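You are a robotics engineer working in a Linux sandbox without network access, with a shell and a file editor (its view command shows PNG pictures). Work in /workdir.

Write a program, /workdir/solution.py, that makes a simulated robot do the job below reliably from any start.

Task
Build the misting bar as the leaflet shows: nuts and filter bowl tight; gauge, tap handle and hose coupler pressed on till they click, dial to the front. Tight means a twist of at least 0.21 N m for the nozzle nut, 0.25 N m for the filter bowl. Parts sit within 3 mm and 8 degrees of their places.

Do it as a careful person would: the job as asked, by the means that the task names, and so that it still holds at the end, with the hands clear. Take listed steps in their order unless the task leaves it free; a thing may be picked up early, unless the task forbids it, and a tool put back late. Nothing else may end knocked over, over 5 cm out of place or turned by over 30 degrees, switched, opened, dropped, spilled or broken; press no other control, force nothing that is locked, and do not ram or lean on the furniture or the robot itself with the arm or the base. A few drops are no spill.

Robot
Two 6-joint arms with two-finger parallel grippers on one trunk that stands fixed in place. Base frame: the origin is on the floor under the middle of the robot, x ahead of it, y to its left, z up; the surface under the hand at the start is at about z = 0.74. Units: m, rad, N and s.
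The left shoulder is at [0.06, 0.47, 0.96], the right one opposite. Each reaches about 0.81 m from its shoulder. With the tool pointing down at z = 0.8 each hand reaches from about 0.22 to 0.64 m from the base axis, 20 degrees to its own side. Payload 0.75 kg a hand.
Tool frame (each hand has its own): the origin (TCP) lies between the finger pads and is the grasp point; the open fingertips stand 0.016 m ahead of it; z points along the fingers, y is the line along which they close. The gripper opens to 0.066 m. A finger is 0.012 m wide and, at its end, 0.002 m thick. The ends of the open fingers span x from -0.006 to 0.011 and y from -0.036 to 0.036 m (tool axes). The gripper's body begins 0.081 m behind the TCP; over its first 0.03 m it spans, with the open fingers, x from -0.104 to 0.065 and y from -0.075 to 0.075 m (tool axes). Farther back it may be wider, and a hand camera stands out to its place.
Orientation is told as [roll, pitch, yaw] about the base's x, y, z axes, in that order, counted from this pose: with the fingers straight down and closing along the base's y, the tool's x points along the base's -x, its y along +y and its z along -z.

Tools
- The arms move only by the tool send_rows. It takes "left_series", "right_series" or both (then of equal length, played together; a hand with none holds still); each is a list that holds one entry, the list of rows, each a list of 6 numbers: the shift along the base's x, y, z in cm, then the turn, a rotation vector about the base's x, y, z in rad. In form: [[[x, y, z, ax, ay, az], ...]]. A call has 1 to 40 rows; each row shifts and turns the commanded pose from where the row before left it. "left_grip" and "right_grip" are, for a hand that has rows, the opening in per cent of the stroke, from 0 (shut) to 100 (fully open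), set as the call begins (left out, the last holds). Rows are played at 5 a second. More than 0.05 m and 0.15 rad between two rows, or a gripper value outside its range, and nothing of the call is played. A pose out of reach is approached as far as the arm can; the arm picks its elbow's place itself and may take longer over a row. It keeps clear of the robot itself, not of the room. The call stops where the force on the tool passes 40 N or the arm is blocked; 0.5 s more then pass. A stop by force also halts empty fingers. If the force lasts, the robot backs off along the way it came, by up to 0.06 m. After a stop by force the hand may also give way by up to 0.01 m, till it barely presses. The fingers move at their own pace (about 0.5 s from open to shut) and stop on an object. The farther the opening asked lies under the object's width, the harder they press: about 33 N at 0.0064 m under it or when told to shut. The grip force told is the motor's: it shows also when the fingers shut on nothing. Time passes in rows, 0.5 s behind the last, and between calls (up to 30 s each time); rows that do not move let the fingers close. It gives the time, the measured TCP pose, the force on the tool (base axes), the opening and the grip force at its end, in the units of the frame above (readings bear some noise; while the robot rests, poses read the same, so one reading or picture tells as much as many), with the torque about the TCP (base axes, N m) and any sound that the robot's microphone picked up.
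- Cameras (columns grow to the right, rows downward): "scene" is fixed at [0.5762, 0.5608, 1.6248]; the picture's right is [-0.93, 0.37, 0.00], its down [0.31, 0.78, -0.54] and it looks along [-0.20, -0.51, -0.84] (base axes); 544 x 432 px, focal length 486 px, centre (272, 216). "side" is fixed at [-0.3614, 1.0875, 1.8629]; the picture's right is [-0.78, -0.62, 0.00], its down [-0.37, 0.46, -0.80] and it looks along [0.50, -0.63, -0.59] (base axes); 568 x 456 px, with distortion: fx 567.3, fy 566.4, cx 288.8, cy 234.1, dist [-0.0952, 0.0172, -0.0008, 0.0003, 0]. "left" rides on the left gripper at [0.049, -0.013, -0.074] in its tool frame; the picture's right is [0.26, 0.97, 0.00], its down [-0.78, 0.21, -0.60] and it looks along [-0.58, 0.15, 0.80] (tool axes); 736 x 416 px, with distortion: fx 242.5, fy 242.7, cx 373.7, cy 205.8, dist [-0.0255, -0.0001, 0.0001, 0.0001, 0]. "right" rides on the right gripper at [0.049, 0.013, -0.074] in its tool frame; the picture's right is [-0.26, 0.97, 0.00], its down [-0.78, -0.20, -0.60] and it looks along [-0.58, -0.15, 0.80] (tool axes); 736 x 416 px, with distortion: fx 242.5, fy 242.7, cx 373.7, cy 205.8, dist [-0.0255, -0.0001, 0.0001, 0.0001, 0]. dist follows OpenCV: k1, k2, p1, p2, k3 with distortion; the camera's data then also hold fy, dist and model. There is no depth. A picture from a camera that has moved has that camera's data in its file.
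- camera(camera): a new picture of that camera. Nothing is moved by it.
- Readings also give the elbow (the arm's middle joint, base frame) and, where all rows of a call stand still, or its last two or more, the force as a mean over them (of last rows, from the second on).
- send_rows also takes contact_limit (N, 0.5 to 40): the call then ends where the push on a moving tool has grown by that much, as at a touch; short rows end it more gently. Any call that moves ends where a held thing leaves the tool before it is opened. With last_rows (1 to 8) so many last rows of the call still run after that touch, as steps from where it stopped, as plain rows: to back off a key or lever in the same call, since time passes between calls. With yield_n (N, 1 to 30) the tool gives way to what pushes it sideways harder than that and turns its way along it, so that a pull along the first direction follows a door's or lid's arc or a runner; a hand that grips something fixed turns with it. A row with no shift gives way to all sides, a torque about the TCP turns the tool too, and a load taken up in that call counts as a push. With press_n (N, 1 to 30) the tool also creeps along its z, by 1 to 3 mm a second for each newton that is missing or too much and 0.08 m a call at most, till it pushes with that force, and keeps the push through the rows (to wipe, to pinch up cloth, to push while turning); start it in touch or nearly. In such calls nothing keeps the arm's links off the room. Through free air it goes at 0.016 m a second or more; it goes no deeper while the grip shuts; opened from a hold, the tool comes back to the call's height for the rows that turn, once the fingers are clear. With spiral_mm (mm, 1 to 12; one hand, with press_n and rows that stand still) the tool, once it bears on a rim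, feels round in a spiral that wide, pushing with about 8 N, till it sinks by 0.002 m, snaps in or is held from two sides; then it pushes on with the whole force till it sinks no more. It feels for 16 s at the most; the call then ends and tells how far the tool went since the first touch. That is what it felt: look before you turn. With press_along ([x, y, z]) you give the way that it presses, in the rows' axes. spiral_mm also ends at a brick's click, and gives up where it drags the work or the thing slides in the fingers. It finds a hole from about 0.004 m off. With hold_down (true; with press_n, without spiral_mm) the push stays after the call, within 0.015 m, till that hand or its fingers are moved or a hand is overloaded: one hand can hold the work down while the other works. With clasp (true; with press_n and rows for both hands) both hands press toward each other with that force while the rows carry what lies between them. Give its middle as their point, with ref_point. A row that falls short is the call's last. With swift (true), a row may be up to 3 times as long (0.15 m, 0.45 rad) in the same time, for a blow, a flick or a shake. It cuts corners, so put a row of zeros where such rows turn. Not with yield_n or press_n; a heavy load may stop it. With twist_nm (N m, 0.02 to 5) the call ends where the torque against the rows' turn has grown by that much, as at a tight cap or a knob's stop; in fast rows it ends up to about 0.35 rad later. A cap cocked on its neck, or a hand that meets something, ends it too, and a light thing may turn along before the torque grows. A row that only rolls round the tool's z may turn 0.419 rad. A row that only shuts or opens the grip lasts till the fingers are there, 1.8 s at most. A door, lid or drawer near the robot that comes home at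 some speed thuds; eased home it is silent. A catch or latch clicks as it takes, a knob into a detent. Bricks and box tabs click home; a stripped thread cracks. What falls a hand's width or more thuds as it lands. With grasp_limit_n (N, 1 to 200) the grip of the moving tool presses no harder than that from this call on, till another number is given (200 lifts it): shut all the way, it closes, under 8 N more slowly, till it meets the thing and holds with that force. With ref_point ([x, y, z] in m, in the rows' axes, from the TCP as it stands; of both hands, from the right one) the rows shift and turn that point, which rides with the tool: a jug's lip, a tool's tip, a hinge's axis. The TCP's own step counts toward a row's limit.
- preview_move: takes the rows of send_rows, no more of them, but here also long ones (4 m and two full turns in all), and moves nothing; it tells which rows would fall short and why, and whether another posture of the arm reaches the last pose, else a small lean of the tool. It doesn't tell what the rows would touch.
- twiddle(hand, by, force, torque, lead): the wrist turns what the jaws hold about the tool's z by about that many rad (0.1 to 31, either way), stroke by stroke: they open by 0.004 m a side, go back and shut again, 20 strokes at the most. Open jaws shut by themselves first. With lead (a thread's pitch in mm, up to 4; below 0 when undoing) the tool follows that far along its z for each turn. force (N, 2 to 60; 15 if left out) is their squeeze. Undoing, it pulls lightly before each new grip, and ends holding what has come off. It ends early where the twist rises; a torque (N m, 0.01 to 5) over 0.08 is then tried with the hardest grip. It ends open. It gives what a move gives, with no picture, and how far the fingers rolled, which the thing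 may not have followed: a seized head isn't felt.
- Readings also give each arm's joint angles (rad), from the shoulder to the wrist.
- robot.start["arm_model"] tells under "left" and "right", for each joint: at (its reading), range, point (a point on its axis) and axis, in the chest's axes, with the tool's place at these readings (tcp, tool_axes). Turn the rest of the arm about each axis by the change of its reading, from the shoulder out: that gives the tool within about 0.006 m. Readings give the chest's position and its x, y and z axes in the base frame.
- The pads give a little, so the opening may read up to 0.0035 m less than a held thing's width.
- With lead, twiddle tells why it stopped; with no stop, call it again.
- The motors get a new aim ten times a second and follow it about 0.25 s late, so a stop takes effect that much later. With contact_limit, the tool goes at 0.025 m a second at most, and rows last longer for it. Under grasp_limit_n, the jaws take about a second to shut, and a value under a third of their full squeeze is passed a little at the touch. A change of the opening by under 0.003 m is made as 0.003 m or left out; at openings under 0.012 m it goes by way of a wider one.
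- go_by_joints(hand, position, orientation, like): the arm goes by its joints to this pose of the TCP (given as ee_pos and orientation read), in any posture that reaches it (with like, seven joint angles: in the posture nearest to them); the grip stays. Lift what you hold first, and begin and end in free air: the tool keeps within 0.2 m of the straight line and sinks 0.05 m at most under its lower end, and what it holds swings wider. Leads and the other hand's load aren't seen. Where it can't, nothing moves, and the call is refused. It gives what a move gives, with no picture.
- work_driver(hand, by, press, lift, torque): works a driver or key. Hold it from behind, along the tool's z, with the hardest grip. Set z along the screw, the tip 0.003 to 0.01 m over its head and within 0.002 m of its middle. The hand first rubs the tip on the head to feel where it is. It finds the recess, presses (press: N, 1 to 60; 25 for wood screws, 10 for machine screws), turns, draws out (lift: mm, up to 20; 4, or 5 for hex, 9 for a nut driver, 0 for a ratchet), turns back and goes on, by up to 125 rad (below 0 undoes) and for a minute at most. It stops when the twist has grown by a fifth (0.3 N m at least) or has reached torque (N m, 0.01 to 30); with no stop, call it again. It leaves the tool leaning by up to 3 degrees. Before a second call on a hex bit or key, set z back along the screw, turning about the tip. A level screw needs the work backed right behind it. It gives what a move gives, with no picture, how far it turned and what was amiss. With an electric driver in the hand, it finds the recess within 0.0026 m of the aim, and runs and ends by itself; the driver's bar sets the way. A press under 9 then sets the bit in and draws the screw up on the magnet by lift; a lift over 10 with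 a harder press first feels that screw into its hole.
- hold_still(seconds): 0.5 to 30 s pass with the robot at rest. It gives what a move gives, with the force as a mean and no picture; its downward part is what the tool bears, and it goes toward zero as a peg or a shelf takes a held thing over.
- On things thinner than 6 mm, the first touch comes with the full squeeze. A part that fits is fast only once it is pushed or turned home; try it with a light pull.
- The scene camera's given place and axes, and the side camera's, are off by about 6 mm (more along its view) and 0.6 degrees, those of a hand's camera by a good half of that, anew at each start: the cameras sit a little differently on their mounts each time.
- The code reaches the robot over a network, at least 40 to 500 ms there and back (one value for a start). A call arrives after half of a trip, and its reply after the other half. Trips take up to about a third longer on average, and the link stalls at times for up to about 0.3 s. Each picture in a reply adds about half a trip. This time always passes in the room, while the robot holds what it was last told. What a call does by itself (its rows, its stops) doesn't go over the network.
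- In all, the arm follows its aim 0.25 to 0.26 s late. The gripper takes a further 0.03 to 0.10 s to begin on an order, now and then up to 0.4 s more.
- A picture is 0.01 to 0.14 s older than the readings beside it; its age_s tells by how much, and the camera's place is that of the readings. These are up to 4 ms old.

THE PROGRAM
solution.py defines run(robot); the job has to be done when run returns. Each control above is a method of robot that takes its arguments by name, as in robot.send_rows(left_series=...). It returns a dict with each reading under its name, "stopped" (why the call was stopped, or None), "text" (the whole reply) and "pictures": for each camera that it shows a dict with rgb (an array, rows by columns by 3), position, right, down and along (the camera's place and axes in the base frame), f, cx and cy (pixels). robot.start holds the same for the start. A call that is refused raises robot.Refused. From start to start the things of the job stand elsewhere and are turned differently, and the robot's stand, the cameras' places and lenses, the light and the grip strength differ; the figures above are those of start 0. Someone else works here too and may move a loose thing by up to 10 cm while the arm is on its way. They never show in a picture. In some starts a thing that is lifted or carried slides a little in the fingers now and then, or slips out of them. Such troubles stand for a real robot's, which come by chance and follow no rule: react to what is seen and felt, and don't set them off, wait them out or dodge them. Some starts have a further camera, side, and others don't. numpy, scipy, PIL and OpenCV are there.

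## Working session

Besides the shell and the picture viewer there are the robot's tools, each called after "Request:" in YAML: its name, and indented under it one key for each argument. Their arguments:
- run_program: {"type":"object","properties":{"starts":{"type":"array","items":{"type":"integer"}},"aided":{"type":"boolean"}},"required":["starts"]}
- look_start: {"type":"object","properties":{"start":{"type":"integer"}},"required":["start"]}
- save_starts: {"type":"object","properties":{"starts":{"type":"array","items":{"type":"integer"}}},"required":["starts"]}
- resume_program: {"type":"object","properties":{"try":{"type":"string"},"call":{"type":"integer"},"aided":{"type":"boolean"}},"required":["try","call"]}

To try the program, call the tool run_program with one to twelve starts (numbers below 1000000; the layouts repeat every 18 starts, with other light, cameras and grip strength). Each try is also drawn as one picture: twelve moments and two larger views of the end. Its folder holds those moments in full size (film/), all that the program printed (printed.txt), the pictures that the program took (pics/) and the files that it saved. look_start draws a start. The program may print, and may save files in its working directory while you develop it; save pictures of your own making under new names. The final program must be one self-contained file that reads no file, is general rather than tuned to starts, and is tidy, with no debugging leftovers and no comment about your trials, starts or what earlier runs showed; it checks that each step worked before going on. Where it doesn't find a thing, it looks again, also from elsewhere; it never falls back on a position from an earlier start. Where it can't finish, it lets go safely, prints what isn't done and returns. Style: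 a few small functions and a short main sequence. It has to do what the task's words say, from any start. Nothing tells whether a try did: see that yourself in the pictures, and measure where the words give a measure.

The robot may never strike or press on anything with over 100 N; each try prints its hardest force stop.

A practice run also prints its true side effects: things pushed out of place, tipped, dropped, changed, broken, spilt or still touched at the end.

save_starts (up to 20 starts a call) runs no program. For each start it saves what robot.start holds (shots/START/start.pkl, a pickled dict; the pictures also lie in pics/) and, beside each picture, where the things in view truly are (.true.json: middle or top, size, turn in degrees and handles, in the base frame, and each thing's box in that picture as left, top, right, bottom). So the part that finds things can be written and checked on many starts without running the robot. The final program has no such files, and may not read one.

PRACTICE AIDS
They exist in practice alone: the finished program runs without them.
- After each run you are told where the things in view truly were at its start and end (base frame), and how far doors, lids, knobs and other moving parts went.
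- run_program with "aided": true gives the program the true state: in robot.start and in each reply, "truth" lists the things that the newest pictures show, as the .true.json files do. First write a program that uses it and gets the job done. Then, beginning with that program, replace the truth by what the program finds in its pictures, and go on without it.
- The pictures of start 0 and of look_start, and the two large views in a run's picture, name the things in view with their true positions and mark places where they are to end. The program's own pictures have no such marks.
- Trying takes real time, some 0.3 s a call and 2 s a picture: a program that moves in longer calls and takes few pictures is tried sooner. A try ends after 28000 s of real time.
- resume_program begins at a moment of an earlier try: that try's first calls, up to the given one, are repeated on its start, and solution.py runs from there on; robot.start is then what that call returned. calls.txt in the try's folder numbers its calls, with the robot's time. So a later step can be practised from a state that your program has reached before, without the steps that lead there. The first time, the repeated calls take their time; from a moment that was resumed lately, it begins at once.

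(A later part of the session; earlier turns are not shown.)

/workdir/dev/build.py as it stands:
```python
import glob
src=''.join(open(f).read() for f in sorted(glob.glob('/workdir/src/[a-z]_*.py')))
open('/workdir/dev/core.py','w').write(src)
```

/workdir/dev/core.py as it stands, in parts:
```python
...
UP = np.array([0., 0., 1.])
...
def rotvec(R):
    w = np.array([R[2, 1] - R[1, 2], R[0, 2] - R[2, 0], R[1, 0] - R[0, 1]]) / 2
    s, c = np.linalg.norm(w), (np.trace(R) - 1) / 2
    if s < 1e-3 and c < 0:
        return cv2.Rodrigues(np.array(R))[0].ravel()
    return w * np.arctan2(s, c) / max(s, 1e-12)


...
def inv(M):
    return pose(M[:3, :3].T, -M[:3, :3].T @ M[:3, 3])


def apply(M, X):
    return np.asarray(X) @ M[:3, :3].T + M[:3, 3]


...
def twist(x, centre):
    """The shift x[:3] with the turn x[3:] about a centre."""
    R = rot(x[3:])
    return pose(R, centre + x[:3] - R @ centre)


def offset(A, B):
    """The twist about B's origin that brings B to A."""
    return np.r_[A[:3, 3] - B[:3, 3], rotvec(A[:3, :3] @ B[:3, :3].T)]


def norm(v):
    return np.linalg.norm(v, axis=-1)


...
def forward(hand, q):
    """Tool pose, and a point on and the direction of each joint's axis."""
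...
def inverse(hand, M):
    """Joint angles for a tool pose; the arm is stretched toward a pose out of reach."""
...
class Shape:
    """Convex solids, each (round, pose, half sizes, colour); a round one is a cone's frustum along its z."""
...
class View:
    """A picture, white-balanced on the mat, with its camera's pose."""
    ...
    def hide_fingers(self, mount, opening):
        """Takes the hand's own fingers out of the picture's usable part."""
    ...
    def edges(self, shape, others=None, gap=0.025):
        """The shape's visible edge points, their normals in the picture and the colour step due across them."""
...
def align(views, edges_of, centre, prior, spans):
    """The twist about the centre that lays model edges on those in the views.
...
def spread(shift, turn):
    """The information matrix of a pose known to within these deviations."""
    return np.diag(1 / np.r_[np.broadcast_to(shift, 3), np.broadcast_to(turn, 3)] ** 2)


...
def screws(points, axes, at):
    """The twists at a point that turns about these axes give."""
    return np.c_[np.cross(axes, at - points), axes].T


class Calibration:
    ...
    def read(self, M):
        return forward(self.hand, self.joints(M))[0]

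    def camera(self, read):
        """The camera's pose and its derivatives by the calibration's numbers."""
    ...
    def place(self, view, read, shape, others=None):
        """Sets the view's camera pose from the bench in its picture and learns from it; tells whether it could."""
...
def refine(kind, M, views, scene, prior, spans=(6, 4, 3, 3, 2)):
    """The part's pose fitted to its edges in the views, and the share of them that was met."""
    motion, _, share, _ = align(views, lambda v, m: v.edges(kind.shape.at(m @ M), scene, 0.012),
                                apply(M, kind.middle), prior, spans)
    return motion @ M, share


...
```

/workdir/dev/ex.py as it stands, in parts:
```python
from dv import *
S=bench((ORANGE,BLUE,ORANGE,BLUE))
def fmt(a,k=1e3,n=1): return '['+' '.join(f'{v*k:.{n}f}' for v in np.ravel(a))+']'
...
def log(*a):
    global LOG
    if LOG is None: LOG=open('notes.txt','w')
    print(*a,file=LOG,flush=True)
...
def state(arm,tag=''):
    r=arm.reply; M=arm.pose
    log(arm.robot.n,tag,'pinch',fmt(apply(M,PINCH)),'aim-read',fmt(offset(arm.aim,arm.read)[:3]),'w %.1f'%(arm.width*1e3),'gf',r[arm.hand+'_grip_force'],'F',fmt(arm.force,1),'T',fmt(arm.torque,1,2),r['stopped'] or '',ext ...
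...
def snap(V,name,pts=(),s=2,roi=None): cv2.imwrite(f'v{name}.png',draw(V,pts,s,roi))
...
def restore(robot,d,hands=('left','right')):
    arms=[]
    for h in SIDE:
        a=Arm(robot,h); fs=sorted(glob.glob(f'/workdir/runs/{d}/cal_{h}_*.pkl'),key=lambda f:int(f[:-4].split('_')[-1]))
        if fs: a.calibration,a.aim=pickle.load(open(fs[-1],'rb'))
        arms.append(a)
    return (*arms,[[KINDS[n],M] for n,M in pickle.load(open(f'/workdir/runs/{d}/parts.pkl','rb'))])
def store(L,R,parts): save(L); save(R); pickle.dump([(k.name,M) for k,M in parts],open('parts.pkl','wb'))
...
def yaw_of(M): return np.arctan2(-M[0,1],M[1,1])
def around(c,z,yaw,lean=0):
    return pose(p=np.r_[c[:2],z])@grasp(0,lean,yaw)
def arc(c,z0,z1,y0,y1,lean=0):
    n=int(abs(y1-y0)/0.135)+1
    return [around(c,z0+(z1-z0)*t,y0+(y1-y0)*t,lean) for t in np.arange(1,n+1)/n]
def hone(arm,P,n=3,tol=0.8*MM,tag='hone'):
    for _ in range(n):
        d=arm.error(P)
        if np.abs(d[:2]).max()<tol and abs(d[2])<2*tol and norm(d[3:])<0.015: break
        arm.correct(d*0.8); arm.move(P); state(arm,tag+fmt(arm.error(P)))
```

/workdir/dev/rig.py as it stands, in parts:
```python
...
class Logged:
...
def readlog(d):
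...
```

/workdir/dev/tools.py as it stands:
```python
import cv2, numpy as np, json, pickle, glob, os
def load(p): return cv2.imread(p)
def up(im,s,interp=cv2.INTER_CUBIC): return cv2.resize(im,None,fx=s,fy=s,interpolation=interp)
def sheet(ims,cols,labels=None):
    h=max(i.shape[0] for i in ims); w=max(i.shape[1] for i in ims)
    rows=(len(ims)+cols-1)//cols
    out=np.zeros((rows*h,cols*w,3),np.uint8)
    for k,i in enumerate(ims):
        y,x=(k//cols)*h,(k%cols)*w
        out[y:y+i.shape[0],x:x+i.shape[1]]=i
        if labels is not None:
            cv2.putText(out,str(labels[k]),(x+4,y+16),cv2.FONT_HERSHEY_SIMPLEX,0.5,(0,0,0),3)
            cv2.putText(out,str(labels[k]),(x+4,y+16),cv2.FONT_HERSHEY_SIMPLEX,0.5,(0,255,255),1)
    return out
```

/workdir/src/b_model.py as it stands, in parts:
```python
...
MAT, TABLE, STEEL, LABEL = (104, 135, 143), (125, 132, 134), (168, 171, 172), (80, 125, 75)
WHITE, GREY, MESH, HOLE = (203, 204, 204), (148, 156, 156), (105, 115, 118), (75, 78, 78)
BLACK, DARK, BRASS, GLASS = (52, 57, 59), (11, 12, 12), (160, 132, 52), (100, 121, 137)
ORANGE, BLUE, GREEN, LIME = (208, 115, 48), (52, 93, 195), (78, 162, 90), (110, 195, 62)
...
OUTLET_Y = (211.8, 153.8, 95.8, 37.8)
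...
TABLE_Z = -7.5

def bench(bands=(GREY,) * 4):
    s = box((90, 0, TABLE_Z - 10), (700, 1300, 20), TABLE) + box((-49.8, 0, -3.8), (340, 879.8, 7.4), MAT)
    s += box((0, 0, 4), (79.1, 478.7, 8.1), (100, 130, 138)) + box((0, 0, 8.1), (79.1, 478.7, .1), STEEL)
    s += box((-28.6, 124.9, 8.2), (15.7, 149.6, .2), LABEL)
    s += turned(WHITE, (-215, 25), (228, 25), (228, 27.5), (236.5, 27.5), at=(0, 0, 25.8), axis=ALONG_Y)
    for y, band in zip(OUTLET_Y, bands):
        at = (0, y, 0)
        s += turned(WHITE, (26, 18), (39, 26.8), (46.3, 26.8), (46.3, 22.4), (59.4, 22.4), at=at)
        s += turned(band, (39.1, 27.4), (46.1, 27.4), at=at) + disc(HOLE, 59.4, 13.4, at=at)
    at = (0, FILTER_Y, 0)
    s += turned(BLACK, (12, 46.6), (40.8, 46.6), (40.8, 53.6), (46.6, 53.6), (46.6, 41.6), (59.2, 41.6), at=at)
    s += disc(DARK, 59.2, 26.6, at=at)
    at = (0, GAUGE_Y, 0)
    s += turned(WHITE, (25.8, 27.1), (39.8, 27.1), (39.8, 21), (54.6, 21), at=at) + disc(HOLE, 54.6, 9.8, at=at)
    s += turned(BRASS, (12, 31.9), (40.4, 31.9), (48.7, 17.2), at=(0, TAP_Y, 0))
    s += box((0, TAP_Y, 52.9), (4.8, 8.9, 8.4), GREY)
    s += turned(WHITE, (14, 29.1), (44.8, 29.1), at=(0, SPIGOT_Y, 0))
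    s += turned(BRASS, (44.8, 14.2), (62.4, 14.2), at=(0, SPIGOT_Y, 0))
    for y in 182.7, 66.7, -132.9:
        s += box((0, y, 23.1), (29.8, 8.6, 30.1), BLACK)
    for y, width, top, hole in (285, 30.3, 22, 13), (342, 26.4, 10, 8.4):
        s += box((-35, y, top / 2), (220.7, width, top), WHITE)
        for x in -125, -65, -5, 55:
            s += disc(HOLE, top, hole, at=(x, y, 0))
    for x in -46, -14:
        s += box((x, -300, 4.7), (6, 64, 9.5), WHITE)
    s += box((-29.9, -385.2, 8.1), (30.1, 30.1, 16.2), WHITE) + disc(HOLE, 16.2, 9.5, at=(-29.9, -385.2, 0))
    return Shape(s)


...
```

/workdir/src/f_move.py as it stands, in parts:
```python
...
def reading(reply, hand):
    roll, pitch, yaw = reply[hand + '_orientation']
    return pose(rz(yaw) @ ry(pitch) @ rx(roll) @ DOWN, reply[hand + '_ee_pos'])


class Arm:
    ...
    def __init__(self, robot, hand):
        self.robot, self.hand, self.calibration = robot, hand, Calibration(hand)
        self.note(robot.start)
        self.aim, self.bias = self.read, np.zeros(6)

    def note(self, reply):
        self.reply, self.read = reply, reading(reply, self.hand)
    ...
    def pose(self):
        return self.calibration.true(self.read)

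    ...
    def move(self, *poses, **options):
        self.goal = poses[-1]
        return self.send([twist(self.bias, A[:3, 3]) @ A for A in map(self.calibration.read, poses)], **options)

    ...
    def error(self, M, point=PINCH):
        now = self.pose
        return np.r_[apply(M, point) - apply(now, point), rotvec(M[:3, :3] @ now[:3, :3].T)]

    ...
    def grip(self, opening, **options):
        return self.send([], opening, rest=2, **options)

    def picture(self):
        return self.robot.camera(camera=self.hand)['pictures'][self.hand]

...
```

View /workdir/tmp/a.png

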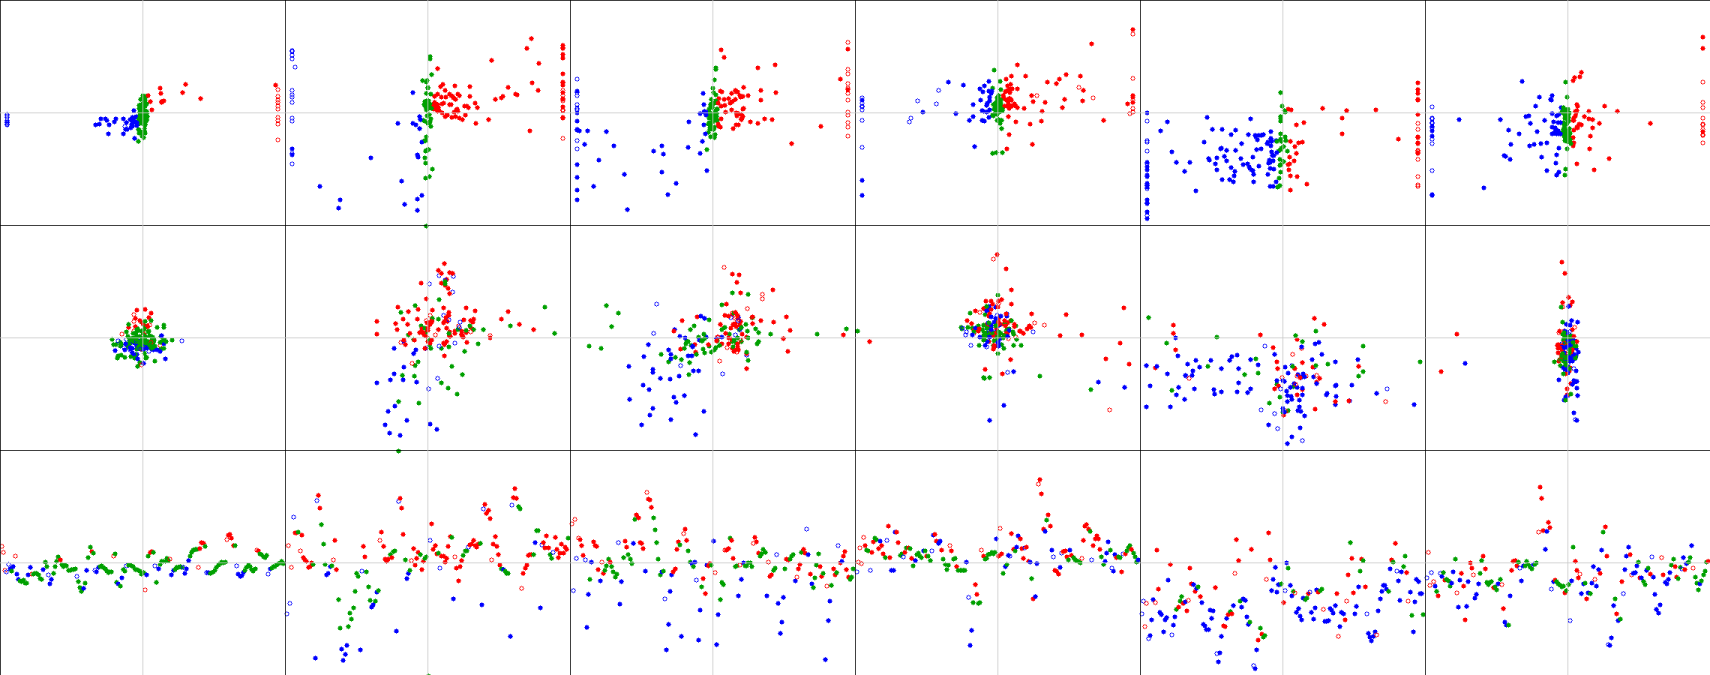

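```bash
cd /workdir; python - <<'E'
s=open('src/f_move.py').read()
s=s.replace("self.aim, self.bias = self.read, np.zeros(6)\n\n    def note","self.aim, self.bias = pose(DOWN, self.read[:3, 3]), np.zeros(6)\n\n    def note")
open('src/f_move.py','w').write(s)
s=open('src/b_model.py').read()
s=s.replace('''def bench(bands=(GREY,) * 4):
    s = box((90, 0, TABLE_Z - 10), (700, 1300, 20), TABLE) + box((-49.8, 0, -3.8), (340, 879.8, 7.4), MAT)
    s += box((0, 0, 4)''','''def manifold(bands):
    s = box((0, 0, 4)''')
s=s.replace('''        s += box((0, y, 23.1), (29.8, 8.6, 30.1), BLACK)
''','''        s += box((0, y, 23.1), (29.8, 8.6, 30.1), BLACK)
    return Shape(s)


def table():
    s = box((90, 0, TABLE_Z - 10), (700, 1300, 20), TABLE) + box((-49.8, 0, -3.8), (340, 879.8, 7.4), MAT)
''')
open('src/b_model.py','w').write(s)
s=open('dev/ex.py').read()
s=s.replace("S=bench((ORANGE,BLUE,ORANGE,BLUE))","TBL=table(); BAR=manifold((ORANGE,BLUE,ORANGE,BLUE)); S=TBL+BAR; W={'D':np.eye(4)}")
s+='''
def relocate(arm,others=None,name=None):
    V=View(arm.picture(),arm.calibration.camera(arm.read)[0]); V.hide_fingers(arm.calibration.mount,arm.width); D=W['D']
    centre=apply(D,[0,np.clip(apply(inv(D),arm.pose[:3,3])[1],-.2,.2),0.03])
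    m,_,share,met=align([V],lambda v,m:v.edges(BAR.at(m@D),TBL+(others and others.at(m@D))),centre,spread([5*MM,5*MM,.01*MM],[1e-5,1e-5,.03]),(16,10,6,4,3,3))
    if share>0.5: W['D']=D=m@D
    ok=arm.calibration.place(V,arm.read,TBL+BAR.at(D),others and others.at(D))
    log('bar',round(share,2),met,round(V.share,2),fmt(D[:2,3]),'yaw %.1f'%(rotvec(D[:3,:3])[2]*1e3))
    return V
def fit(V,kind,M,sc,name=None,sd=3*MM):
    M1,share=refine(kind,M,[V],sc,spread([.3*MM,.3*MM,sd],0.01),(8,6,4,3,2)); log('fit',round(share,2),fmt(apply(inv(W['D']),M1[:3,3])))
    if name: snap(V,name,[V.edges(kind.shape.at(M1),sc,0.012)[0]])
    return M1
'''
open('dev/ex.py','w').write(s)
E
cat > solution.py <<'E'
import sys; sys.path.insert(0,'/workdir/dev')
from ex import *
def run(robot):
    robot=Logged(robot); L,R,parts=restore(robot,'008_start4')
    s0=readlog('/workdir/runs/007_start4')[0][2]; L.aim=L.aim@pose(reading(s0,'left')[:3,:3].T@DOWN); L.bias=offset(L.aim,L.read)
    fitted=Shape(sum((k.shape.at(M).solids for k,M in parts if abs(M[0,3])<0.005 and abs(M[1,3])<0.22 and k is not NUT),[]))
    c0=np.array([0,OUTLET_Y[0]*MM,0]); c=c0; tot=0; y=yaw_of(L.pose); foot=0.0555; y1=-2.4; y0=y; log(y,fmt(L.bias))
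    for i in range(13):
        z=foot+0.013
        ys=np.linspace(y0,y1,2 if i<8 else 5)
        for a,b in zip(ys,ys[1:]):
            L.move(*arc(c,z,z,a,b),rest=2,press_n=8,press_along=[0,0,-1]); tot+=a-b; state(L,'turn %.2f'%tot+fmt(L.error(L.goal)))
            L.bias[:]=0
        L.grip(0.042); state(L,'open'+fmt(L.error(L.goal))); y0=-0.2
        L.move(*arc(c,z,z+0.004,y1,y0)); state(L,'back'+fmt(L.error(L.goal)))
        V=relocate(L,fitted); c=apply(W['D'],c0); foot=fit(V,NUT,W['D']@pose(p=c0+UP*(foot-0.0006)),TBL+(BAR+fitted).at(W['D']),f't{i}')[2,3]
        z=foot+0.013; L.move(around(c,z,y0)); hone(L,around(c,z,y0),2); L.grip(0); state(L,'grip'+fmt(L.error(L.goal)))
    store(L,R,parts)
E
```

```text
(no output)
```

Request:
resume_program:
  try: "008_start4"
  call: 216

```text
start 4: the program ran to its end; ended at 491 s after 119 calls; force stops 3, the hardest at 44 N; side effects: mist nut is still touched; picture: runs/012_start4/film.png
truly, at the start (base frame, m): misting manifold middle [0.445, -0.03, 0.78], turned -90.0 degrees; tip strainer middle [0.31, 0.409, 0.762], turned 147.0 degrees; misting nozzle middle [0.269, 0.406, 0.76], turned 122.0 degrees; tip strainer middle [0.296, 0.283, 0.762], turned -10.0 degrees; misting nozzle middle [0.276, 0.359, 0.76], turned 93.0 degrees; tip strainer middle [0.296, 0.33, 0.762], turned -10.0 degrees; misting nozzle middle [0.535, 0.313, 0.76], turned -36.0 degrees; tip strainer middle [0.329, 0.223, 0.762], turned 79.0 degrees; misting nozzle middle [0.536, 0.203, 0.76], turned -18.0 degrees; sealing ring middle [0.415, -0.33, 0.759], turned -90.0 degrees; filter screen middle [0.454, -0.396, 0.775], turned -80.0 degrees; nozzle nut middle [0.273, 0.212, 0.761], turned 58.0 degrees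; nozzle nut middle [0.38, 0.372, 0.761], turned -90.0 degrees; nozzle nut middle [0.44, 0.372, 0.761], turned -90.0 degrees; nozzle nut middle [0.5, 0.372, 0.761], turned -90.0 degrees; filter bowl middle [0.318, -0.261, 0.776], turned -177.0 degrees
truly, at the end (base frame, m): misting manifold middle [0.443, -0.016, 0.78], turned -88.0 degrees; misting nozzle middle [0.522, 0.073, 0.757], turned -113.0 degrees; misting nozzle middle [0.607, 0.032, 0.749], turned -104.0 degrees; tip strainer middle [0.437, 0.138, 0.803], turned -113.0 degrees; misting nozzle middle [0.435, 0.196, 0.823], turned -81.0 degrees; tip strainer middle [0.439, 0.08, 0.803], turned 126.0 degrees; misting nozzle middle [0.586, 0.158, 0.749], turned -94.0 degrees; sealing ring middle [0.415, -0.33, 0.759], turned -90.0 degrees; filter screen middle [0.454, -0.396, 0.775], turned -80.0 degrees; nozzle nut middle [0.274, 0.212, 0.761], turned 58.0 degrees; nozzle nut middle [0.381, 0.372, 0.761], turned -90.0 degrees; nozzle nut middle [0.441, 0.372, 0.761], turned -90.0 degrees; nozzle nut middle [0.436, 0.196, 0.811], turned -170.0 degrees; filter bowl middle [0.318, -0.261, 0.776], turned -177.0 degrees; pressure gauge middle [0.415, -0.415, 0.783], turned -90.0 degrees; tap handle middle [0.337, -0.355, 0.755], turned 7.0 degrees
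```

```bash
cd /workdir; cat runs/012_start4/notes.txt | sed 's/pinch \[[^]]*\] //; s/aim-read \[[^]]*\] //' | grep -v hone | cut -c1-260; cat runs/012_start4/printed.txt
```

```text
-0.5192224838478903 [2.3 -1.9 -3.7 -5.3 -11.0 -1.6]
1 turn 1.88[-0.2 0.0 1.6 -2.3 -4.9 -8.2] w 28.8 gf 30.7 F [1.0 -0.8 8.3] T [0.16 0.27 0.04]  
2 open[-0.7 -0.2 2.2 -2.2 -4.6 5.8] w 41.8 gf 0.1 F [-0.2 0.9 0.4] T [-0.07 -0.04 0.01]  
3 back[2.6 -0.6 1.3 -25.3 -15.4 18.8] w 41.8 gf 0.0 F [-2.7 1.7 -0.5] T [-0.07 -0.07 -0.02]  
bar 0.63 382 0.73 [-0.1 -0.2] yaw -0.7
fit 0.74 [-0.0 211.8 55.7]
8 grip[-0.1 -0.3 4.3 -3.8 -6.1 2.0] w 28.6 gf 31.3 F [3.0 -2.7 0.1] T [0.31 -0.16 0.02]  
9 turn 4.08[-0.1 -0.3 5.5 23.0 5.9 -8.5] w 28.6 gf 31.0 F [-0.3 0.7 9.4] T [0.40 0.30 0.01]  
10 open[-0.5 -0.0 5.6 24.5 7.2 -8.5] w 41.8 gf 0.0 F [0.1 -0.4 0.7] T [0.05 0.07 0.01]  
11 back[0.9 -1.6 -0.4 -35.4 -15.2 18.1] w 41.8 gf 0.0 F [-2.6 1.3 0.7] T [0.00 -0.12 0.00]  
bar 0.64 361 0.7 [-0.1 0.3] yaw -2.6
fit 0.75 [-0.0 211.6 54.7]
16 grip[0.7 0.3 5.8 -6.3 -7.6 -0.1] w 28.2 gf 30.9 F [2.6 -2.4 2.8] T [0.17 -0.01 0.04]  
17 turn 6.28[-0.5 -0.1 7.4 29.0 12.8 -6.7] w 28.4 gf 31.4 F [-0.8 0.7 9.1] T [0.24 0.27 0.02]  
18 open[-0.9 0.1 9.5 35.0 19.5 -2.9] w 42.2 gf 0.0 F [0.6 -0.4 0.7] T [0.07 0.05 0.02]  
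19 back[1.5 -1.9 1.2 -40.9 -12.1 11.9] w 42.2 gf 0.1 F [-3.9 2.2 0.7] T [-0.06 -0.10 -0.02]  
bar 0.63 363 0.72 [-0.3 0.0] yaw -2.5
fit 0.77 [-0.2 211.8 54.4]
24 grip[0.6 -0.0 5.8 -7.4 -8.3 4.0] w 28.4 gf 31.1 F [1.8 -2.6 -0.9] T [0.14 -0.13 -0.02]  
25 turn 8.48[-1.0 -0.5 7.2 40.4 15.1 -6.9] w 28.4 gf 30.8 F [-1.2 0.4 9.0] T [0.47 0.53 0.03]  
26 open[-2.3 0.4 7.2 45.7 19.7 -4.9] w 42.5 gf 0.1 F [1.5 -0.8 0.5] T [0.08 0.04 0.02]  
27 back[1.0 0.2 0.4 -35.9 -13.1 13.9] w 42.5 gf 0.0 F [-2.3 2.2 0.0] T [0.00 -0.06 -0.04]  
bar 0.63 371 0.71 [-0.4 -0.0] yaw -3.7
fit 0.75 [-0.2 211.8 53.7]
32 grip[2.5 -0.5 7.7 -4.5 -8.9 1.7] w 28.6 gf 31.2 F [3.4 -4.4 0.1] T [0.10 0.11 -0.01]  
33 turn 10.68[-2.1 -1.7 9.1 41.4 25.8 -15.0] w 28.8 gf 30.8 F [-1.7 1.7 5.9] T [0.11 0.22 0.01]  
34 open[-2.5 -1.1 9.0 42.2 26.4 -14.0] w 41.8 gf 0.0 F [0.9 -0.6 1.5] T [0.02 0.10 0.02]  
35 back[3.0 0.8 0.7 -31.0 -9.0 16.6] w 41.8 gf 0.0 F [-3.1 2.5 0.3] T [-0.02 -0.09 -0.03]  
bar 0.62 389 0.71 [0.1 0.0] yaw -1.9
fit 0.78 [-0.1 211.8 53.1]
40 grip[1.6 -0.3 5.2 -2.2 -8.3 4.8] w 28.8 gf 31.5 F [2.4 -2.6 3.0] T [0.14 0.15 -0.01]  
41 turn 12.88[-1.4 -0.9 6.5 29.9 5.7 -9.8] w 28.8 gf 31.0 F [0.3 -0.1 9.6] T [0.34 0.38 0.03]  
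42 open[-1.3 -0.8 7.7 31.6 9.9 -6.9] w 41.8 gf 0.1 F [1.2 -0.4 1.2] T [0.00 0.08 0.02]  
43 back[2.9 -0.7 1.1 -35.5 -11.0 17.6] w 41.8 gf 0.0 F [-2.0 1.7 0.2] T [0.07 -0.02 -0.04]  
bar 0.64 391 0.68 [0.2 0.4] yaw -2.3
fit 0.81 [-0.1 211.6 52.3]
48 grip[0.9 0.1 5.2 -8.7 -5.0 -2.3] w 28.8 gf 30.7 F [1.7 -1.2 -0.4] T [0.05 0.04 -0.02]  
49 turn 15.08[-0.6 -0.1 6.3 33.8 11.9 -2.9] w 29.0 gf 31.1 F [-0.6 1.1 8.7] T [0.47 0.26 0.05]  
50 open[-1.0 0.0 6.4 35.5 16.1 -1.9] w 42.0 gf 0.1 F [-0.2 -0.1 0.7] T [-0.04 0.04 0.01]  
51 back[1.6 -0.8 0.1 -33.9 -13.5 11.7] w 42.0 gf 0.1 F [-2.8 1.9 0.2] T [-0.03 -0.09 -0.01]  
bar 0.61 361 0.7 [0.4 -0.0] yaw -2.2
fit 0.76 [0.1 211.8 51.6]
56 grip[0.0 -0.2 4.6 -1.8 -6.4 1.7] w 28.4 gf 31.1 F [2.9 -2.9 2.2] T [0.21 0.13 0.02]  
57 turn 17.28[0.2 0.1 6.0 35.1 13.3 -12.0] w 28.4 gf 30.3 F [-2.9 2.5 7.2] T [0.24 0.15 0.06]  
58 open[-0.1 0.3 6.1 35.5 16.1 -3.0] w 42.5 gf 0.0 F [-0.9 0.4 1.1] T [0.02 0.05 0.02]  
59 back[0.6 -1.6 0.2 -33.4 -11.3 19.6] w 42.5 gf 0.0 F [-2.4 3.1 0.9] T [-0.06 -0.07 0.00]  
bar 0.61 349 0.71 [0.3 0.1] yaw -2.1
fit 0.76 [-0.0 211.9 51.1]
64 grip[0.9 -0.3 6.8 -7.1 -7.3 1.7] w 28.2 gf 31.2 F [3.3 -3.0 0.3] T [0.31 0.05 -0.04]  
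65 turn 17.83[0.2 -0.5 7.4 0.5 4.4 -4.6] w 28.2 gf 31.4 F [-3.2 2.2 10.2] T [0.14 -0.01 -0.03]  
66 turn 18.38[-0.2 -0.5 7.6 9.7 -4.3 -7.6] w 28.2 gf 30.4 F [-6.4 4.8 7.2] T [0.20 -0.25 0.03]  
67 turn 18.93[-0.3 -0.5 8.0 9.7 -11.6 -12.5] w 28.2 gf 30.6 F [-7.6 5.4 14.4] T [0.12 -0.02 0.17]  
68 turn 19.48[0.9 1.4 8.3 8.7 -17.5 -29.5] w 28.8 gf 31.5 F [-5.7 3.9 11.7] T [0.24 0.14 0.38]  
69 open[-1.2 0.9 9.2 6.0 -6.2 11.3] w 41.8 gf 0.1 F [-0.4 1.1 0.9] T [0.03 0.10 0.03]  
70 back[-0.8 -0.2 2.4 -36.0 -21.7 59.1] w 41.8 gf 0.0 F [-2.3 1.8 0.4] T [0.02 -0.04 -0.02]  
bar 0.59 286 0.73 [0.4 -0.2] yaw -0.6
fit 0.67 [0.2 211.9 50.9]
75 grip[0.7 -0.5 6.2 -7.6 -9.4 -5.3] w 28.6 gf 31.0 F [2.5 -2.4 0.5] T [-0.07 0.12 0.04]  
76 turn 20.03[-3.7 2.1 7.1 14.2 21.2 -73.1] w 28.2 gf 31.0 F [0.9 -1.4 9.7] T [-0.02 0.31 0.50]  
77 turn 20.58[0.9 11.5 7.0 24.7 17.9 60.0] w 25.3 gf 31.1 F [2.1 -4.5 13.4] T [0.07 0.25 0.15]  
78 turn 21.13[15.6 19.7 9.1 1.6 2.5 51.3] w 0.0 gf 24.2 F [0.6 -0.6 0.3] T [-0.04 0.01 0.04] stopped in row 7 (left hand): the held thing left the tool; the commanded pose is now the measured one stopped in row 7 (left hand): the held thing left the tool; the 
79 turn 21.68[15.8 23.8 9.8 24.6 -10.3 24.2] w 0.0 gf 24.9 F [-8.8 -4.1 7.5] T [0.24 0.00 0.11]  
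80 open[20.5 19.3 8.8 5.9 -31.4 45.6] w 38.7 gf 0.1 F [-12.3 11.2 12.4] T [-0.54 -0.26 -0.22]  
81 back[-7.5 -42.6 8.3 -40.8 -85.2 861.5] w 42.0 gf 0.0 F [-0.5 0.0 -0.2] T [0.00 0.09 0.01] stopped in row 14 (left hand): the force on the tool passed its limit at 43 N (the readings are from after the stop); the commanded pose is now the measured one stops 
bar 0.6 93 0.82 [-2.2 3.4] yaw 7.0
fit 0.93 [-0.2 211.7 50.4]
86 grip[-27.9 -40.0 -8.7 -19.8 24.7 -95.0] w 0.0 gf 24.2 F [-0.4 -0.3 1.0] T [-0.03 -0.02 0.04]  stops so far: 3, the hardest at 44 N
87 turn 22.23[-16.8 -12.0 -3.7 16.0 25.4 -38.0] w 0.0 gf 23.8 F [3.9 3.9 7.9] T [0.05 0.09 -0.04]  stops so far: 3, the hardest at 44 N
88 turn 22.78[-17.7 -9.9 -3.4 8.8 24.5 -42.6] w 0.0 gf 24.1 F [14.6 2.2 7.9] T [-0.03 0.05 0.15]  stops so far: 3, the hardest at 44 N
89 turn 23.33[-12.1 -6.7 -9.3 -16.6 22.2 -15.8] w 0.0 gf 23.5 F [17.9 3.6 11.2] T [-0.11 -0.06 0.08]  stops so far: 3, the hardest at 44 N
90 turn 23.88[3.0 -0.4 -15.3 -31.8 0.1 9.4] w 0.0 gf 23.3 F [12.7 6.6 14.8] T [-0.04 0.03 -0.01]  stops so far: 3, the hardest at 44 N
91 open[40.6 33.0 -7.2 -30.4 -33.5 96.6] w 41.6 gf 0.1 F [2.2 -1.2 3.3] T [0.04 -0.05 -0.03]  stops so far: 3, the hardest at 44 N
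92 back[43.2 40.3 13.1 25.6 4.8 1419.7] w 42.0 gf 0.1 F [0.2 0.7 -1.1] T [-0.04 0.04 -0.10] stopped in row 12 (left hand): the arm was blocked (hand on something outside); the commanded pose is now the measured one stops so far: 4, the hardest at 44 N | stoppe
bar 0.09 65 0.25 [-2.2 3.4] yaw 7.0
fit 0.01 [0.0 211.8 50.8]
97 grip[44.6 40.4 7.7 -2.5 -1.3 1431.9] w 26.8 gf 31.1 F [1.3 1.7 2.2] T [-0.11 0.11 -0.54]  stops so far: 7, the hardest at 44 N
98 turn 24.43[44.0 40.3 7.0 -11.2 1.7 885.1] w 24.4 gf 31.0 F [1.3 0.5 1.6] T [-0.07 0.02 -0.05] stopped in row 4 (left hand): the arm was blocked (hand on something outside); the commanded pose is now the measured one stops so far: 8, the hardest at 44 N | st
99 turn 24.98[43.3 40.4 6.7 -12.5 8.3 330.1] w 24.0 gf 31.2 F [1.2 -1.1 6.0] T [0.04 0.37 -0.10] stopped in row 5 (left hand): the arm was blocked; the commanded pose is now the measured one stops so far: 9, the hardest at 44 N | stopped in row 5 (left hand): 
100 turn 25.53[14.8 22.6 7.1 20.3 -6.1 -139.9] w 0.0 gf 23.9 F [-0.5 -0.2 -0.3] T [-0.04 -0.08 0.02] stopped in row 6 (left hand): the held thing left the tool; the commanded pose is now the measured one stops so far: 9, the hardest at 44 N | stopped in row 6 
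101 turn 26.08[9.6 19.8 10.9 34.1 -4.2 10.9] w 0.0 gf 24.1 F [-4.7 -3.4 7.2] T [0.17 0.00 0.15]  stops so far: 9, the hardest at 44 N
102 open[16.2 13.3 8.5 11.8 -28.8 36.3] w 38.3 gf 0.1 F [-15.4 14.9 15.3] T [-0.48 -0.18 -0.18]  stops so far: 9, the hardest at 44 N
103 back[-6.1 -14.6 8.1 -17.5 -27.0 0.1] w 41.8 gf 0.1 F [-1.1 0.3 -0.2] T [-0.03 0.00 0.01]  stops so far: 9, the hardest at 44 N
bar 0.3 144 0.44 [-2.2 3.4] yaw 7.0
fit 0.03 [0.0 211.8 49.8]
108 grip[-1.3 -9.1 8.2 -16.6 -17.5 -12.4] w 28.4 gf 31.3 F [1.8 0.5 0.0] T [0.00 0.14 0.01]  stops so far: 9, the hardest at 44 N
109 turn 26.63[-6.3 -1.7 8.1 10.6 16.7 -17.2] w 25.7 gf 31.1 F [2.7 -0.2 6.6] T [-0.09 0.23 0.05]  stops so far: 9, the hardest at 44 N
110 turn 27.18[2.8 14.1 9.6 15.8 19.9 17.7] w 0.0 gf 24.0 F [-0.9 0.0 0.1] T [-0.07 -0.09 0.02] stopped in row 7 (left hand): the held thing left the tool; the commanded pose is now the measured one stops so far: 9, the hardest at 44 N | stopped in row 7 (left
111 turn 27.73[8.2 17.0 11.4 26.9 -2.5 11.9] w 0.0 gf 23.7 F [-2.6 -5.2 5.0] T [0.20 0.06 0.06]  stops so far: 9, the hardest at 44 N
112 turn 28.28[15.6 19.4 12.9 15.0 -11.5 17.8] w 0.0 gf 24.4 F [-10.7 -8.4 9.2] T [0.26 -0.25 0.24]  stops so far: 9, the hardest at 44 N
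113 open[-8.0 -16.7 15.6 -9.2 -3.0 -23.5] w 41.8 gf 0.1 F [-1.1 0.0 1.2] T [0.06 0.06 0.03]  stops so far: 9, the hardest at 44 N
114 back[-26.2 -43.9 3.5 -27.1 -43.3 -38.9] w 41.8 gf 0.0 F [-2.8 1.9 0.8] T [0.10 -0.02 0.00]  stops so far: 9, the hardest at 44 N
bar 0.27 97 0.06 [-2.2 3.4] yaw 7.0
fit 0.05 [-0.0 211.8 48.8]
119 grip[0.3 -9.8 8.3 -21.4 -20.2 1.7] w 28.4 gf 30.9 F [4.0 3.6 -0.2] T [0.37 -0.03 -0.02]  stops so far: 9, the hardest at 44 N
```

```bash
cd /workdir; cat > solution.py <<'E'
import sys; sys.path.insert(0,'/workdir/dev')
from ex import *
def run(robot):
    robot=Logged(robot); rng=np.random.default_rng(1); aim={h:pose(DOWN,robot.start[h+'_ee_pos']) for h in SIDE}; data=[]
    def go(targets,rest=0):
        rows={h:[] for h in SIDE}; paths={h:[] for h in SIDE}
        n=max(int(max(norm(offset(targets[h],aim[h])[:3])/0.04,norm(offset(targets[h],aim[h])[3:])/0.13))+1 for h in SIDE)
        for h in SIDE:
            for left in range(n,0,-1):
                d=(offset(targets[h],aim[h])/left).round(4); aim[h]=twist(d,aim[h][:3,3])@aim[h]; rows[h].append([float(v) for v in np.r_[(d[:3]*100).round(2),d[3:]]]); paths[h].append(aim[h])
            rows[h]+=[[0.]*6]*rest
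        r=robot.send_rows(left_series=[rows['left']],right_series=[rows['right']])
        data.append({h:(paths[h],reading(r,h),np.r_[r[h+'_contact_force'],r[h+'_ft_torque']],r['stopped']) for h in SIDE})
    for p,tilt,yaw in(((.42,.3,.92),0,0),((.55,.22,.95),.5,-.4),((.28,.42,.9),0,.8)):
        q0={h:inverse(h,pose(rz(yaw*s)@ry(-tilt)@DOWN,np.array(p)*[1,s,1])) for h,s in SIDE.items()}
        go({h:forward(h,q0[h])[0] for h in SIDE}); t=np.arange(48); ph=rng.uniform(0,6,6)
        for k in t:
            dq=0.045*2/np.pi*np.arcsin(np.sin(k*2*np.pi/np.array([17,26,21,19,23,15])+ph))
            go({h:forward(h,q0[h]+dq)[0] for h in SIDE},rest=2*(k>=24))
    pickle.dump(data,open('data.pkl','wb'))
    M=pose(rz(.3)@DOWN,(.4,.3,.95))
    r=robot.go_by_joints(hand='left',position=[.4,.3,.95],orientation=[0,0,.3]); log(r['text'])
E
```

```text
(no output)
```

Request:
run_program:
  starts: [4,0]

```text
start 4: the program ran to its end; ended at 167 s after 148 calls; force stops 0; side effects: none; picture: runs/013_start4/film.png
truly, at the start (base frame, m): misting manifold middle [0.445, -0.03, 0.78], turned -90.0 degrees; tip strainer middle [0.31, 0.409, 0.762], turned 147.0 degrees; misting nozzle middle [0.269, 0.406, 0.76], turned 122.0 degrees; tip strainer middle [0.296, 0.283, 0.762], turned -10.0 degrees; misting nozzle middle [0.276, 0.359, 0.76], turned 93.0 degrees; tip strainer middle [0.296, 0.33, 0.762], turned -10.0 degrees; misting nozzle middle [0.535, 0.313, 0.76], turned -36.0 degrees; tip strainer middle [0.329, 0.223, 0.762], turned 79.0 degrees; misting nozzle middle [0.536, 0.203, 0.76], turned -18.0 degrees; sealing ring middle [0.415, -0.33, 0.759], turned -90.0 degrees; filter screen middle [0.454, -0.396, 0.775], turned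 -80.0 degrees; nozzle nut middle [0.273, 0.212, 0.761], turned 58.0 degrees; nozzle nut middle [0.38, 0.372, 0.761], turned -90.0 degrees; nozzle nut middle [0.44, 0.372, 0.761], turned -90.0 degrees; nozzle nut middle [0.5, 0.372, 0.761], turned -90.0 degrees; filter bowl middle [0.318, -0.261, 0.776], turned -177.0 degrees
truly, at the end (base frame, m): misting manifold middle [0.445, -0.03, 0.78], turned -90.0 degrees; tip strainer middle [0.31, 0.409, 0.762], turned 147.0 degrees; misting nozzle middle [0.269, 0.406, 0.76], turned 122.0 degrees; tip strainer middle [0.296, 0.283, 0.762], turned -10.0 degrees; misting nozzle middle [0.276, 0.359, 0.76], turned 93.0 degrees; tip strainer middle [0.296, 0.33, 0.762], turned -10.0 degrees; misting nozzle middle [0.535, 0.313, 0.76], turned -36.0 degrees; tip strainer middle [0.329, 0.223, 0.762], turned 79.0 degrees; misting nozzle middle [0.536, 0.203, 0.76], turned -18.0 degrees; sealing ring middle [0.415, -0.33, 0.759], turned -90.0 degrees; filter screen middle [0.454, -0.396, 0.775], turned -80.0 degrees; nozzle nut middle [0.273, 0.212, 0.761], turned 58.0 degrees; nozzle nut middle [0.38, 0.372, 0.761], turned -90.0 degrees; nozzle nut middle [0.44, 0.372, 0.761], turned -90.0 degrees; nozzle nut middle [0.5, 0.372, 0.761], turned -90.0 degrees; filter bowl middle [0.318, -0.261, 0.776], turned -177.0 degrees

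start 0: the program ran to its end; ended at 176 s after 148 calls; force stops 0; side effects: none; picture: runs/013_start0/film.png
truly, at the start (base frame, m): misting manifold middle [0.545, -0.08, 0.78], turned -90.0 degrees; tip strainer middle [0.39, 0.259, 0.762], turned 159.0 degrees; misting nozzle middle [0.377, 0.158, 0.76], turned -176.0 degrees; tip strainer middle [0.437, 0.237, 0.76], turned 154.0 degrees; misting nozzle middle [0.431, 0.154, 0.76], turned -37.0 degrees; tip strainer middle [0.565, 0.238, 0.761], turned 68.0 degrees; misting nozzle middle [0.361, 0.212, 0.76], turned -118.0 degrees; tip strainer middle [0.647, 0.194, 0.762], turned 134.0 degrees; misting nozzle middle [0.591, 0.298, 0.76], turned 14.0 degrees; sealing ring middle [0.515, -0.38, 0.759], turned -90.0 degrees; filter screen middle [0.583, -0.562, 0.767], turned 117.0 degrees; nozzle nut middle [0.432, 0.356, 0.761], turned -164.0 degrees; nozzle nut middle [0.48, 0.322, 0.761], turned -90.0 degrees; nozzle nut middle [0.54, 0.322, 0.761], turned -90.0 degrees; nozzle nut middle [0.638, 0.312, 0.761], turned 12.0 degrees; filter bowl middle [0.637, -0.355, 0.776], turned 174.0 degrees
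truly, at the end (base frame, m): misting manifold middle [0.545, -0.08, 0.78], turned -90.0 degrees; tip strainer middle [0.39, 0.259, 0.762], turned 159.0 degrees; misting nozzle middle [0.377, 0.158, 0.76], turned -176.0 degrees; tip strainer middle [0.437, 0.237, 0.76], turned 154.0 degrees; misting nozzle middle [0.431, 0.154, 0.76], turned -37.0 degrees; tip strainer middle [0.565, 0.238, 0.761], turned 68.0 degrees; misting nozzle middle [0.361, 0.212, 0.76], turned -118.0 degrees; tip strainer middle [0.647, 0.194, 0.762], turned 134.0 degrees; misting nozzle middle [0.591, 0.298, 0.76], turned 14.0 degrees; sealing ring middle [0.515, -0.38, 0.759], turned -90.0 degrees; filter screen middle [0.583, -0.562, 0.767], turned 117.0 degrees; nozzle nut middle [0.432, 0.356, 0.761], turned -164.0 degrees; nozzle nut middle [0.48, 0.322, 0.761], turned -90.0 degrees; nozzle nut middle [0.54, 0.322, 0.761], turned -90.0 degrees; nozzle nut middle [0.638, 0.312, 0.761], turned 12.0 degrees; filter bowl middle [0.637, -0.355, 0.776], turned 174.0 degrees
```

```bash
cd /workdir; cat runs/013_start4/notes.txt | grep -v '^right\|joint\|chest'; cat > tmp/f4.py <<'E'
import sys; sys.path.insert(0,'/workdir/dev')
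from dv import *
W,H=380,230; im=np.full((4*H,6*W,3),255,np.uint8)
for row,(d,h) in enumerate((('013_start4','left'),('013_start4','right'),('013_start0','left'),('013_start0','right'))):
    D=[x[h] for x in pickle.load(open(f'/workdir/runs/{d}/data.pkl','rb'))]
    QA=np.array([inverse(h,x[0][-1]) for x in D]); Q=np.array([inverse(h,x[1]) for x in D])
    for j in range(6):
        for b,col in enumerate(((0,0,255),(0,160,0),(255,0,0))):
            qa,q=QA[b*49:b*49+49,j],Q[b*49:b*49+49,j]; x=(qa-qa[0])/0.05; y=(q-qa)/0.045
            pts=np.c_[j*W+W/2+x*W/2,row*H+H/2-y*H/2].astype(np.int32); cv2.polylines(im,[pts[1:]],False,col,1,cv2.LINE_AA)
        cv2.rectangle(im,(j*W,row*H),(j*W+W,row*H+H),(0,0,0)); cv2.line(im,(j*W,row*H+H//2),(j*W+W,row*H+H//2),(200,200,200))
cv2.imwrite('/workdir/tmp/a.png',cv2.resize(im,None,fx=.75,fy=.75,interpolation=cv2.INTER_AREA))
E
python tmp/f4.py
```

```text
clock: 167.1
left_ee_pos: [0.3967, 0.3024, 0.9441]
left_orientation: [0.012, 0.014, 0.306]
left_contact_force: [-2.5, 1.9, -0.7]
left_ft_torque: [-0.02, -0.06, 0.0]
left_grip_width: 0.066
left_grip_force: 0.1
left_elbow: [0.1491, 0.4259, 1.2489]
```

View /workdir/tmp/a.png

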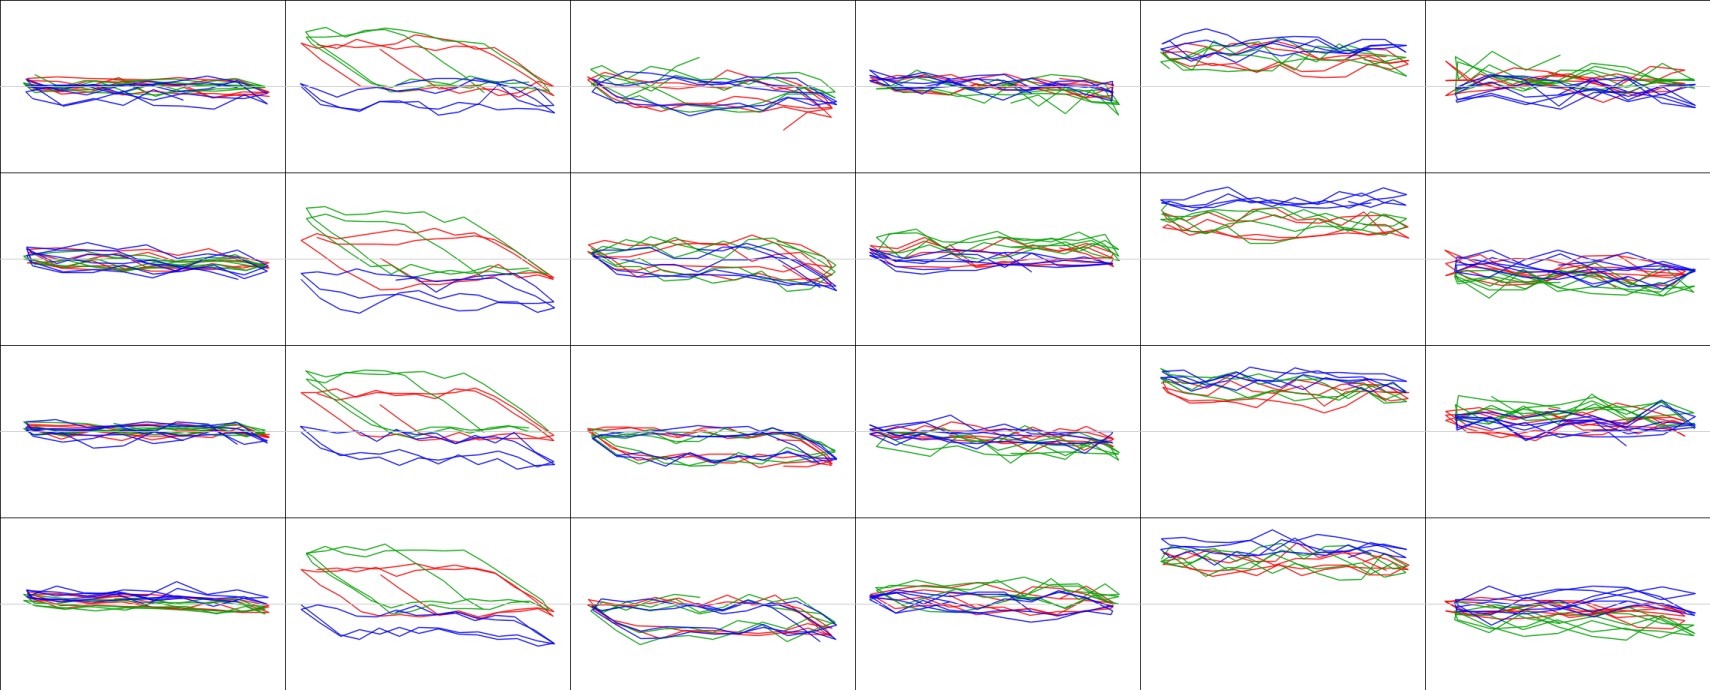

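```bash
cd /workdir; cat > tmp/f5.py <<'E'
import sys; sys.path.insert(0,'/workdir/dev')
from dv import *
from scipy.optimize import least_squares
def loads(h,q):
    M,P,A=forward(h,q); tip=P[3]+0.1*M[:3,2]
    arm=lambda p,j:np.cross(p-P[j],-UP)@A[j]
    return np.array([0,0.25*arm(P[2],1)+0.25*arm(P[3],1)+0.5*arm(tip,1),0.35*arm(P[3],2)+.65*arm(tip,2),arm(tip,3),arm(tip,4),0])
def prep(h,D):
    out=[]
    for path,read,*_ in D:
        Q=np.array([inverse(h,A) for A in path]); M,P,A=forward(h,Q[-1]); J=screws(P,A,M[:3,3])
        out.append((Q,np.array([loads(h,q) for q in Q]),np.linalg.inv(J),J,inverse(h,read)))
    return out
def sim(x,D):
    b0,b1,s,dp=x[:6],np.r_[0,x[6:8],0,0,0],np.r_[0,x[8:12],0],x[12:15]; q=D[0][0][0]; r=[]
    for Q,G,Ji,J,qr in D:
        for a,g in zip(Q,G):
            c=a+s*g+Ji[:,:3]@dp; b=np.abs(b0+b1*np.abs(g)); q=np.clip(q,c-b,c+b)
        r.append(qr-q)
    return np.array(r)
if __name__=='__main__':
  for d,h in (('013_start4','left'),('013_start4','right'),('013_start0','left'),('013_start0','right')):
    D=prep(h,[x[h] for x in pickle.load(open(f'/workdir/runs/{d}/data.pkl','rb'))])
    x0=np.r_[.002,.003,.005,.002,.003,.002,.03,.005,.03,.03,.03,.03,0,0,0]
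    f=least_squares(lambda x:np.r_[sim(x,D).ravel(),(x-x0)*.01],x0,diff_step=1e-2,x_scale=np.abs(x0)+.002); r=sim(f.x,D); C=np.array([d[3]@e for d,e in zip(D,r)])
    print(d,h,'b0',f.x[:6]*1e3,'b1',f.x[6:8]*1e3,'sag',f.x[8:12]*1e3,'dp',f.x[12:]*1e3); print('   rms',r.std(0)*1e3,'mean',r.mean(0)*1e3,'cart',C.std(0)*1e3, 'lag1',[round(np.corrcoef(C[1:,k],C[:-1,k])[0,1],2) for k in range(6)])
  print([D[k][1][-1] for k in (5,55,105)])
E
python tmp/f5.py
```

```text
013_start4 left b0 [2.3979 0.8918 7.2156 2.3363 2.7776 1.4998] b1 [30.82   -2.9199] sag [ 43.1396  26.2277 366.0968  -0.0303] dp [ 0.2794 -0.284   4.8876]
   rms [2.7586 2.721  4.0145 2.8979 3.9121 4.9979] mean [-0.3944 -0.2381 -0.0831  0.4546 -0.4103  1.1938] cart [0.8619 0.8739 1.0005 2.6365 3.0281 2.9863] lag1 [np.float64(0.53), np.float64(0.51), np.float64(0.49), np.float64(0.14), np.float64(0.27), np.float64(0.15)]
013_start4 right b0 [3.0593 2.799  8.6276 2.3214 3.1644 1.6035] b1 [27.2902 -6.6894] sag [ 43.5635  16.665  580.9987  40.6836] dp [-0.8318 -1.7135  7.0182]
   rms [3.2052 3.3199 3.5063 3.614  3.4688 5.6744] mean [ 2.3686 -0.5992  0.0684  1.0025 -0.7671 -3.0951] cart [0.8038 0.8358 1.0938 3.1723 2.8867 2.6939] lag1 [np.float64(0.48), np.float64(0.38), np.float64(0.64), np.float64(0.56), np.float64(0.46), np.float64(0.14)]
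013_start0 left b0 [2.0341 2.6712 9.9852 2.4111 3.2993 2.3916] b1 [ 27.2705 -12.088 ] sag [ 47.7335  23.2136 705.3428  62.0434] dp [0.7618 0.5759 6.688 ]
   rms [2.2416 2.2989 2.4184 2.9148 3.1658 4.4786] mean [-2.1892 -0.5189  0.0614 -2.0102 -0.5876  2.7594] cart [0.6191 0.6319 0.6674 3.2433 3.0817 3.0783] lag1 [np.float64(0.19), np.float64(0.4), np.float64(0.46), np.float64(0.42), np.float64(0.19), np.float64(0.15)]
013_start0 right b0 [2.2147 2.695  9.3526 3.2707 3.1869 2.3366] b1 [26.8075 -8.3978] sag [ 42.8336  29.1701 477.4267   4.2314] dp [0.6104 0.0608 7.1637]
   rms [2.6049 2.5669 2.5379 3.1806 3.2176 4.9531] mean [ 2.0071 -0.5722  0.0061  1.1906 -0.7078 -2.8076] cart [0.5997 0.629  0.7548 2.9365 3.2304 2.6649] lag1 [np.float64(0.28), np.float64(0.48), np.float64(0.58), np.float64(0.46), np.float64(0.41), np.float64(0.17)]
[array([ 0.    ,  0.3262,  0.2666, -0.0017, -0.0047,  0.    ]), array([0.    , 0.4095, 0.3258, 0.0015, 0.0536, 0.    ]), array([ 0.    ,  0.1639,  0.2531,  0.0032, -0.0004,  0.    ])]
```

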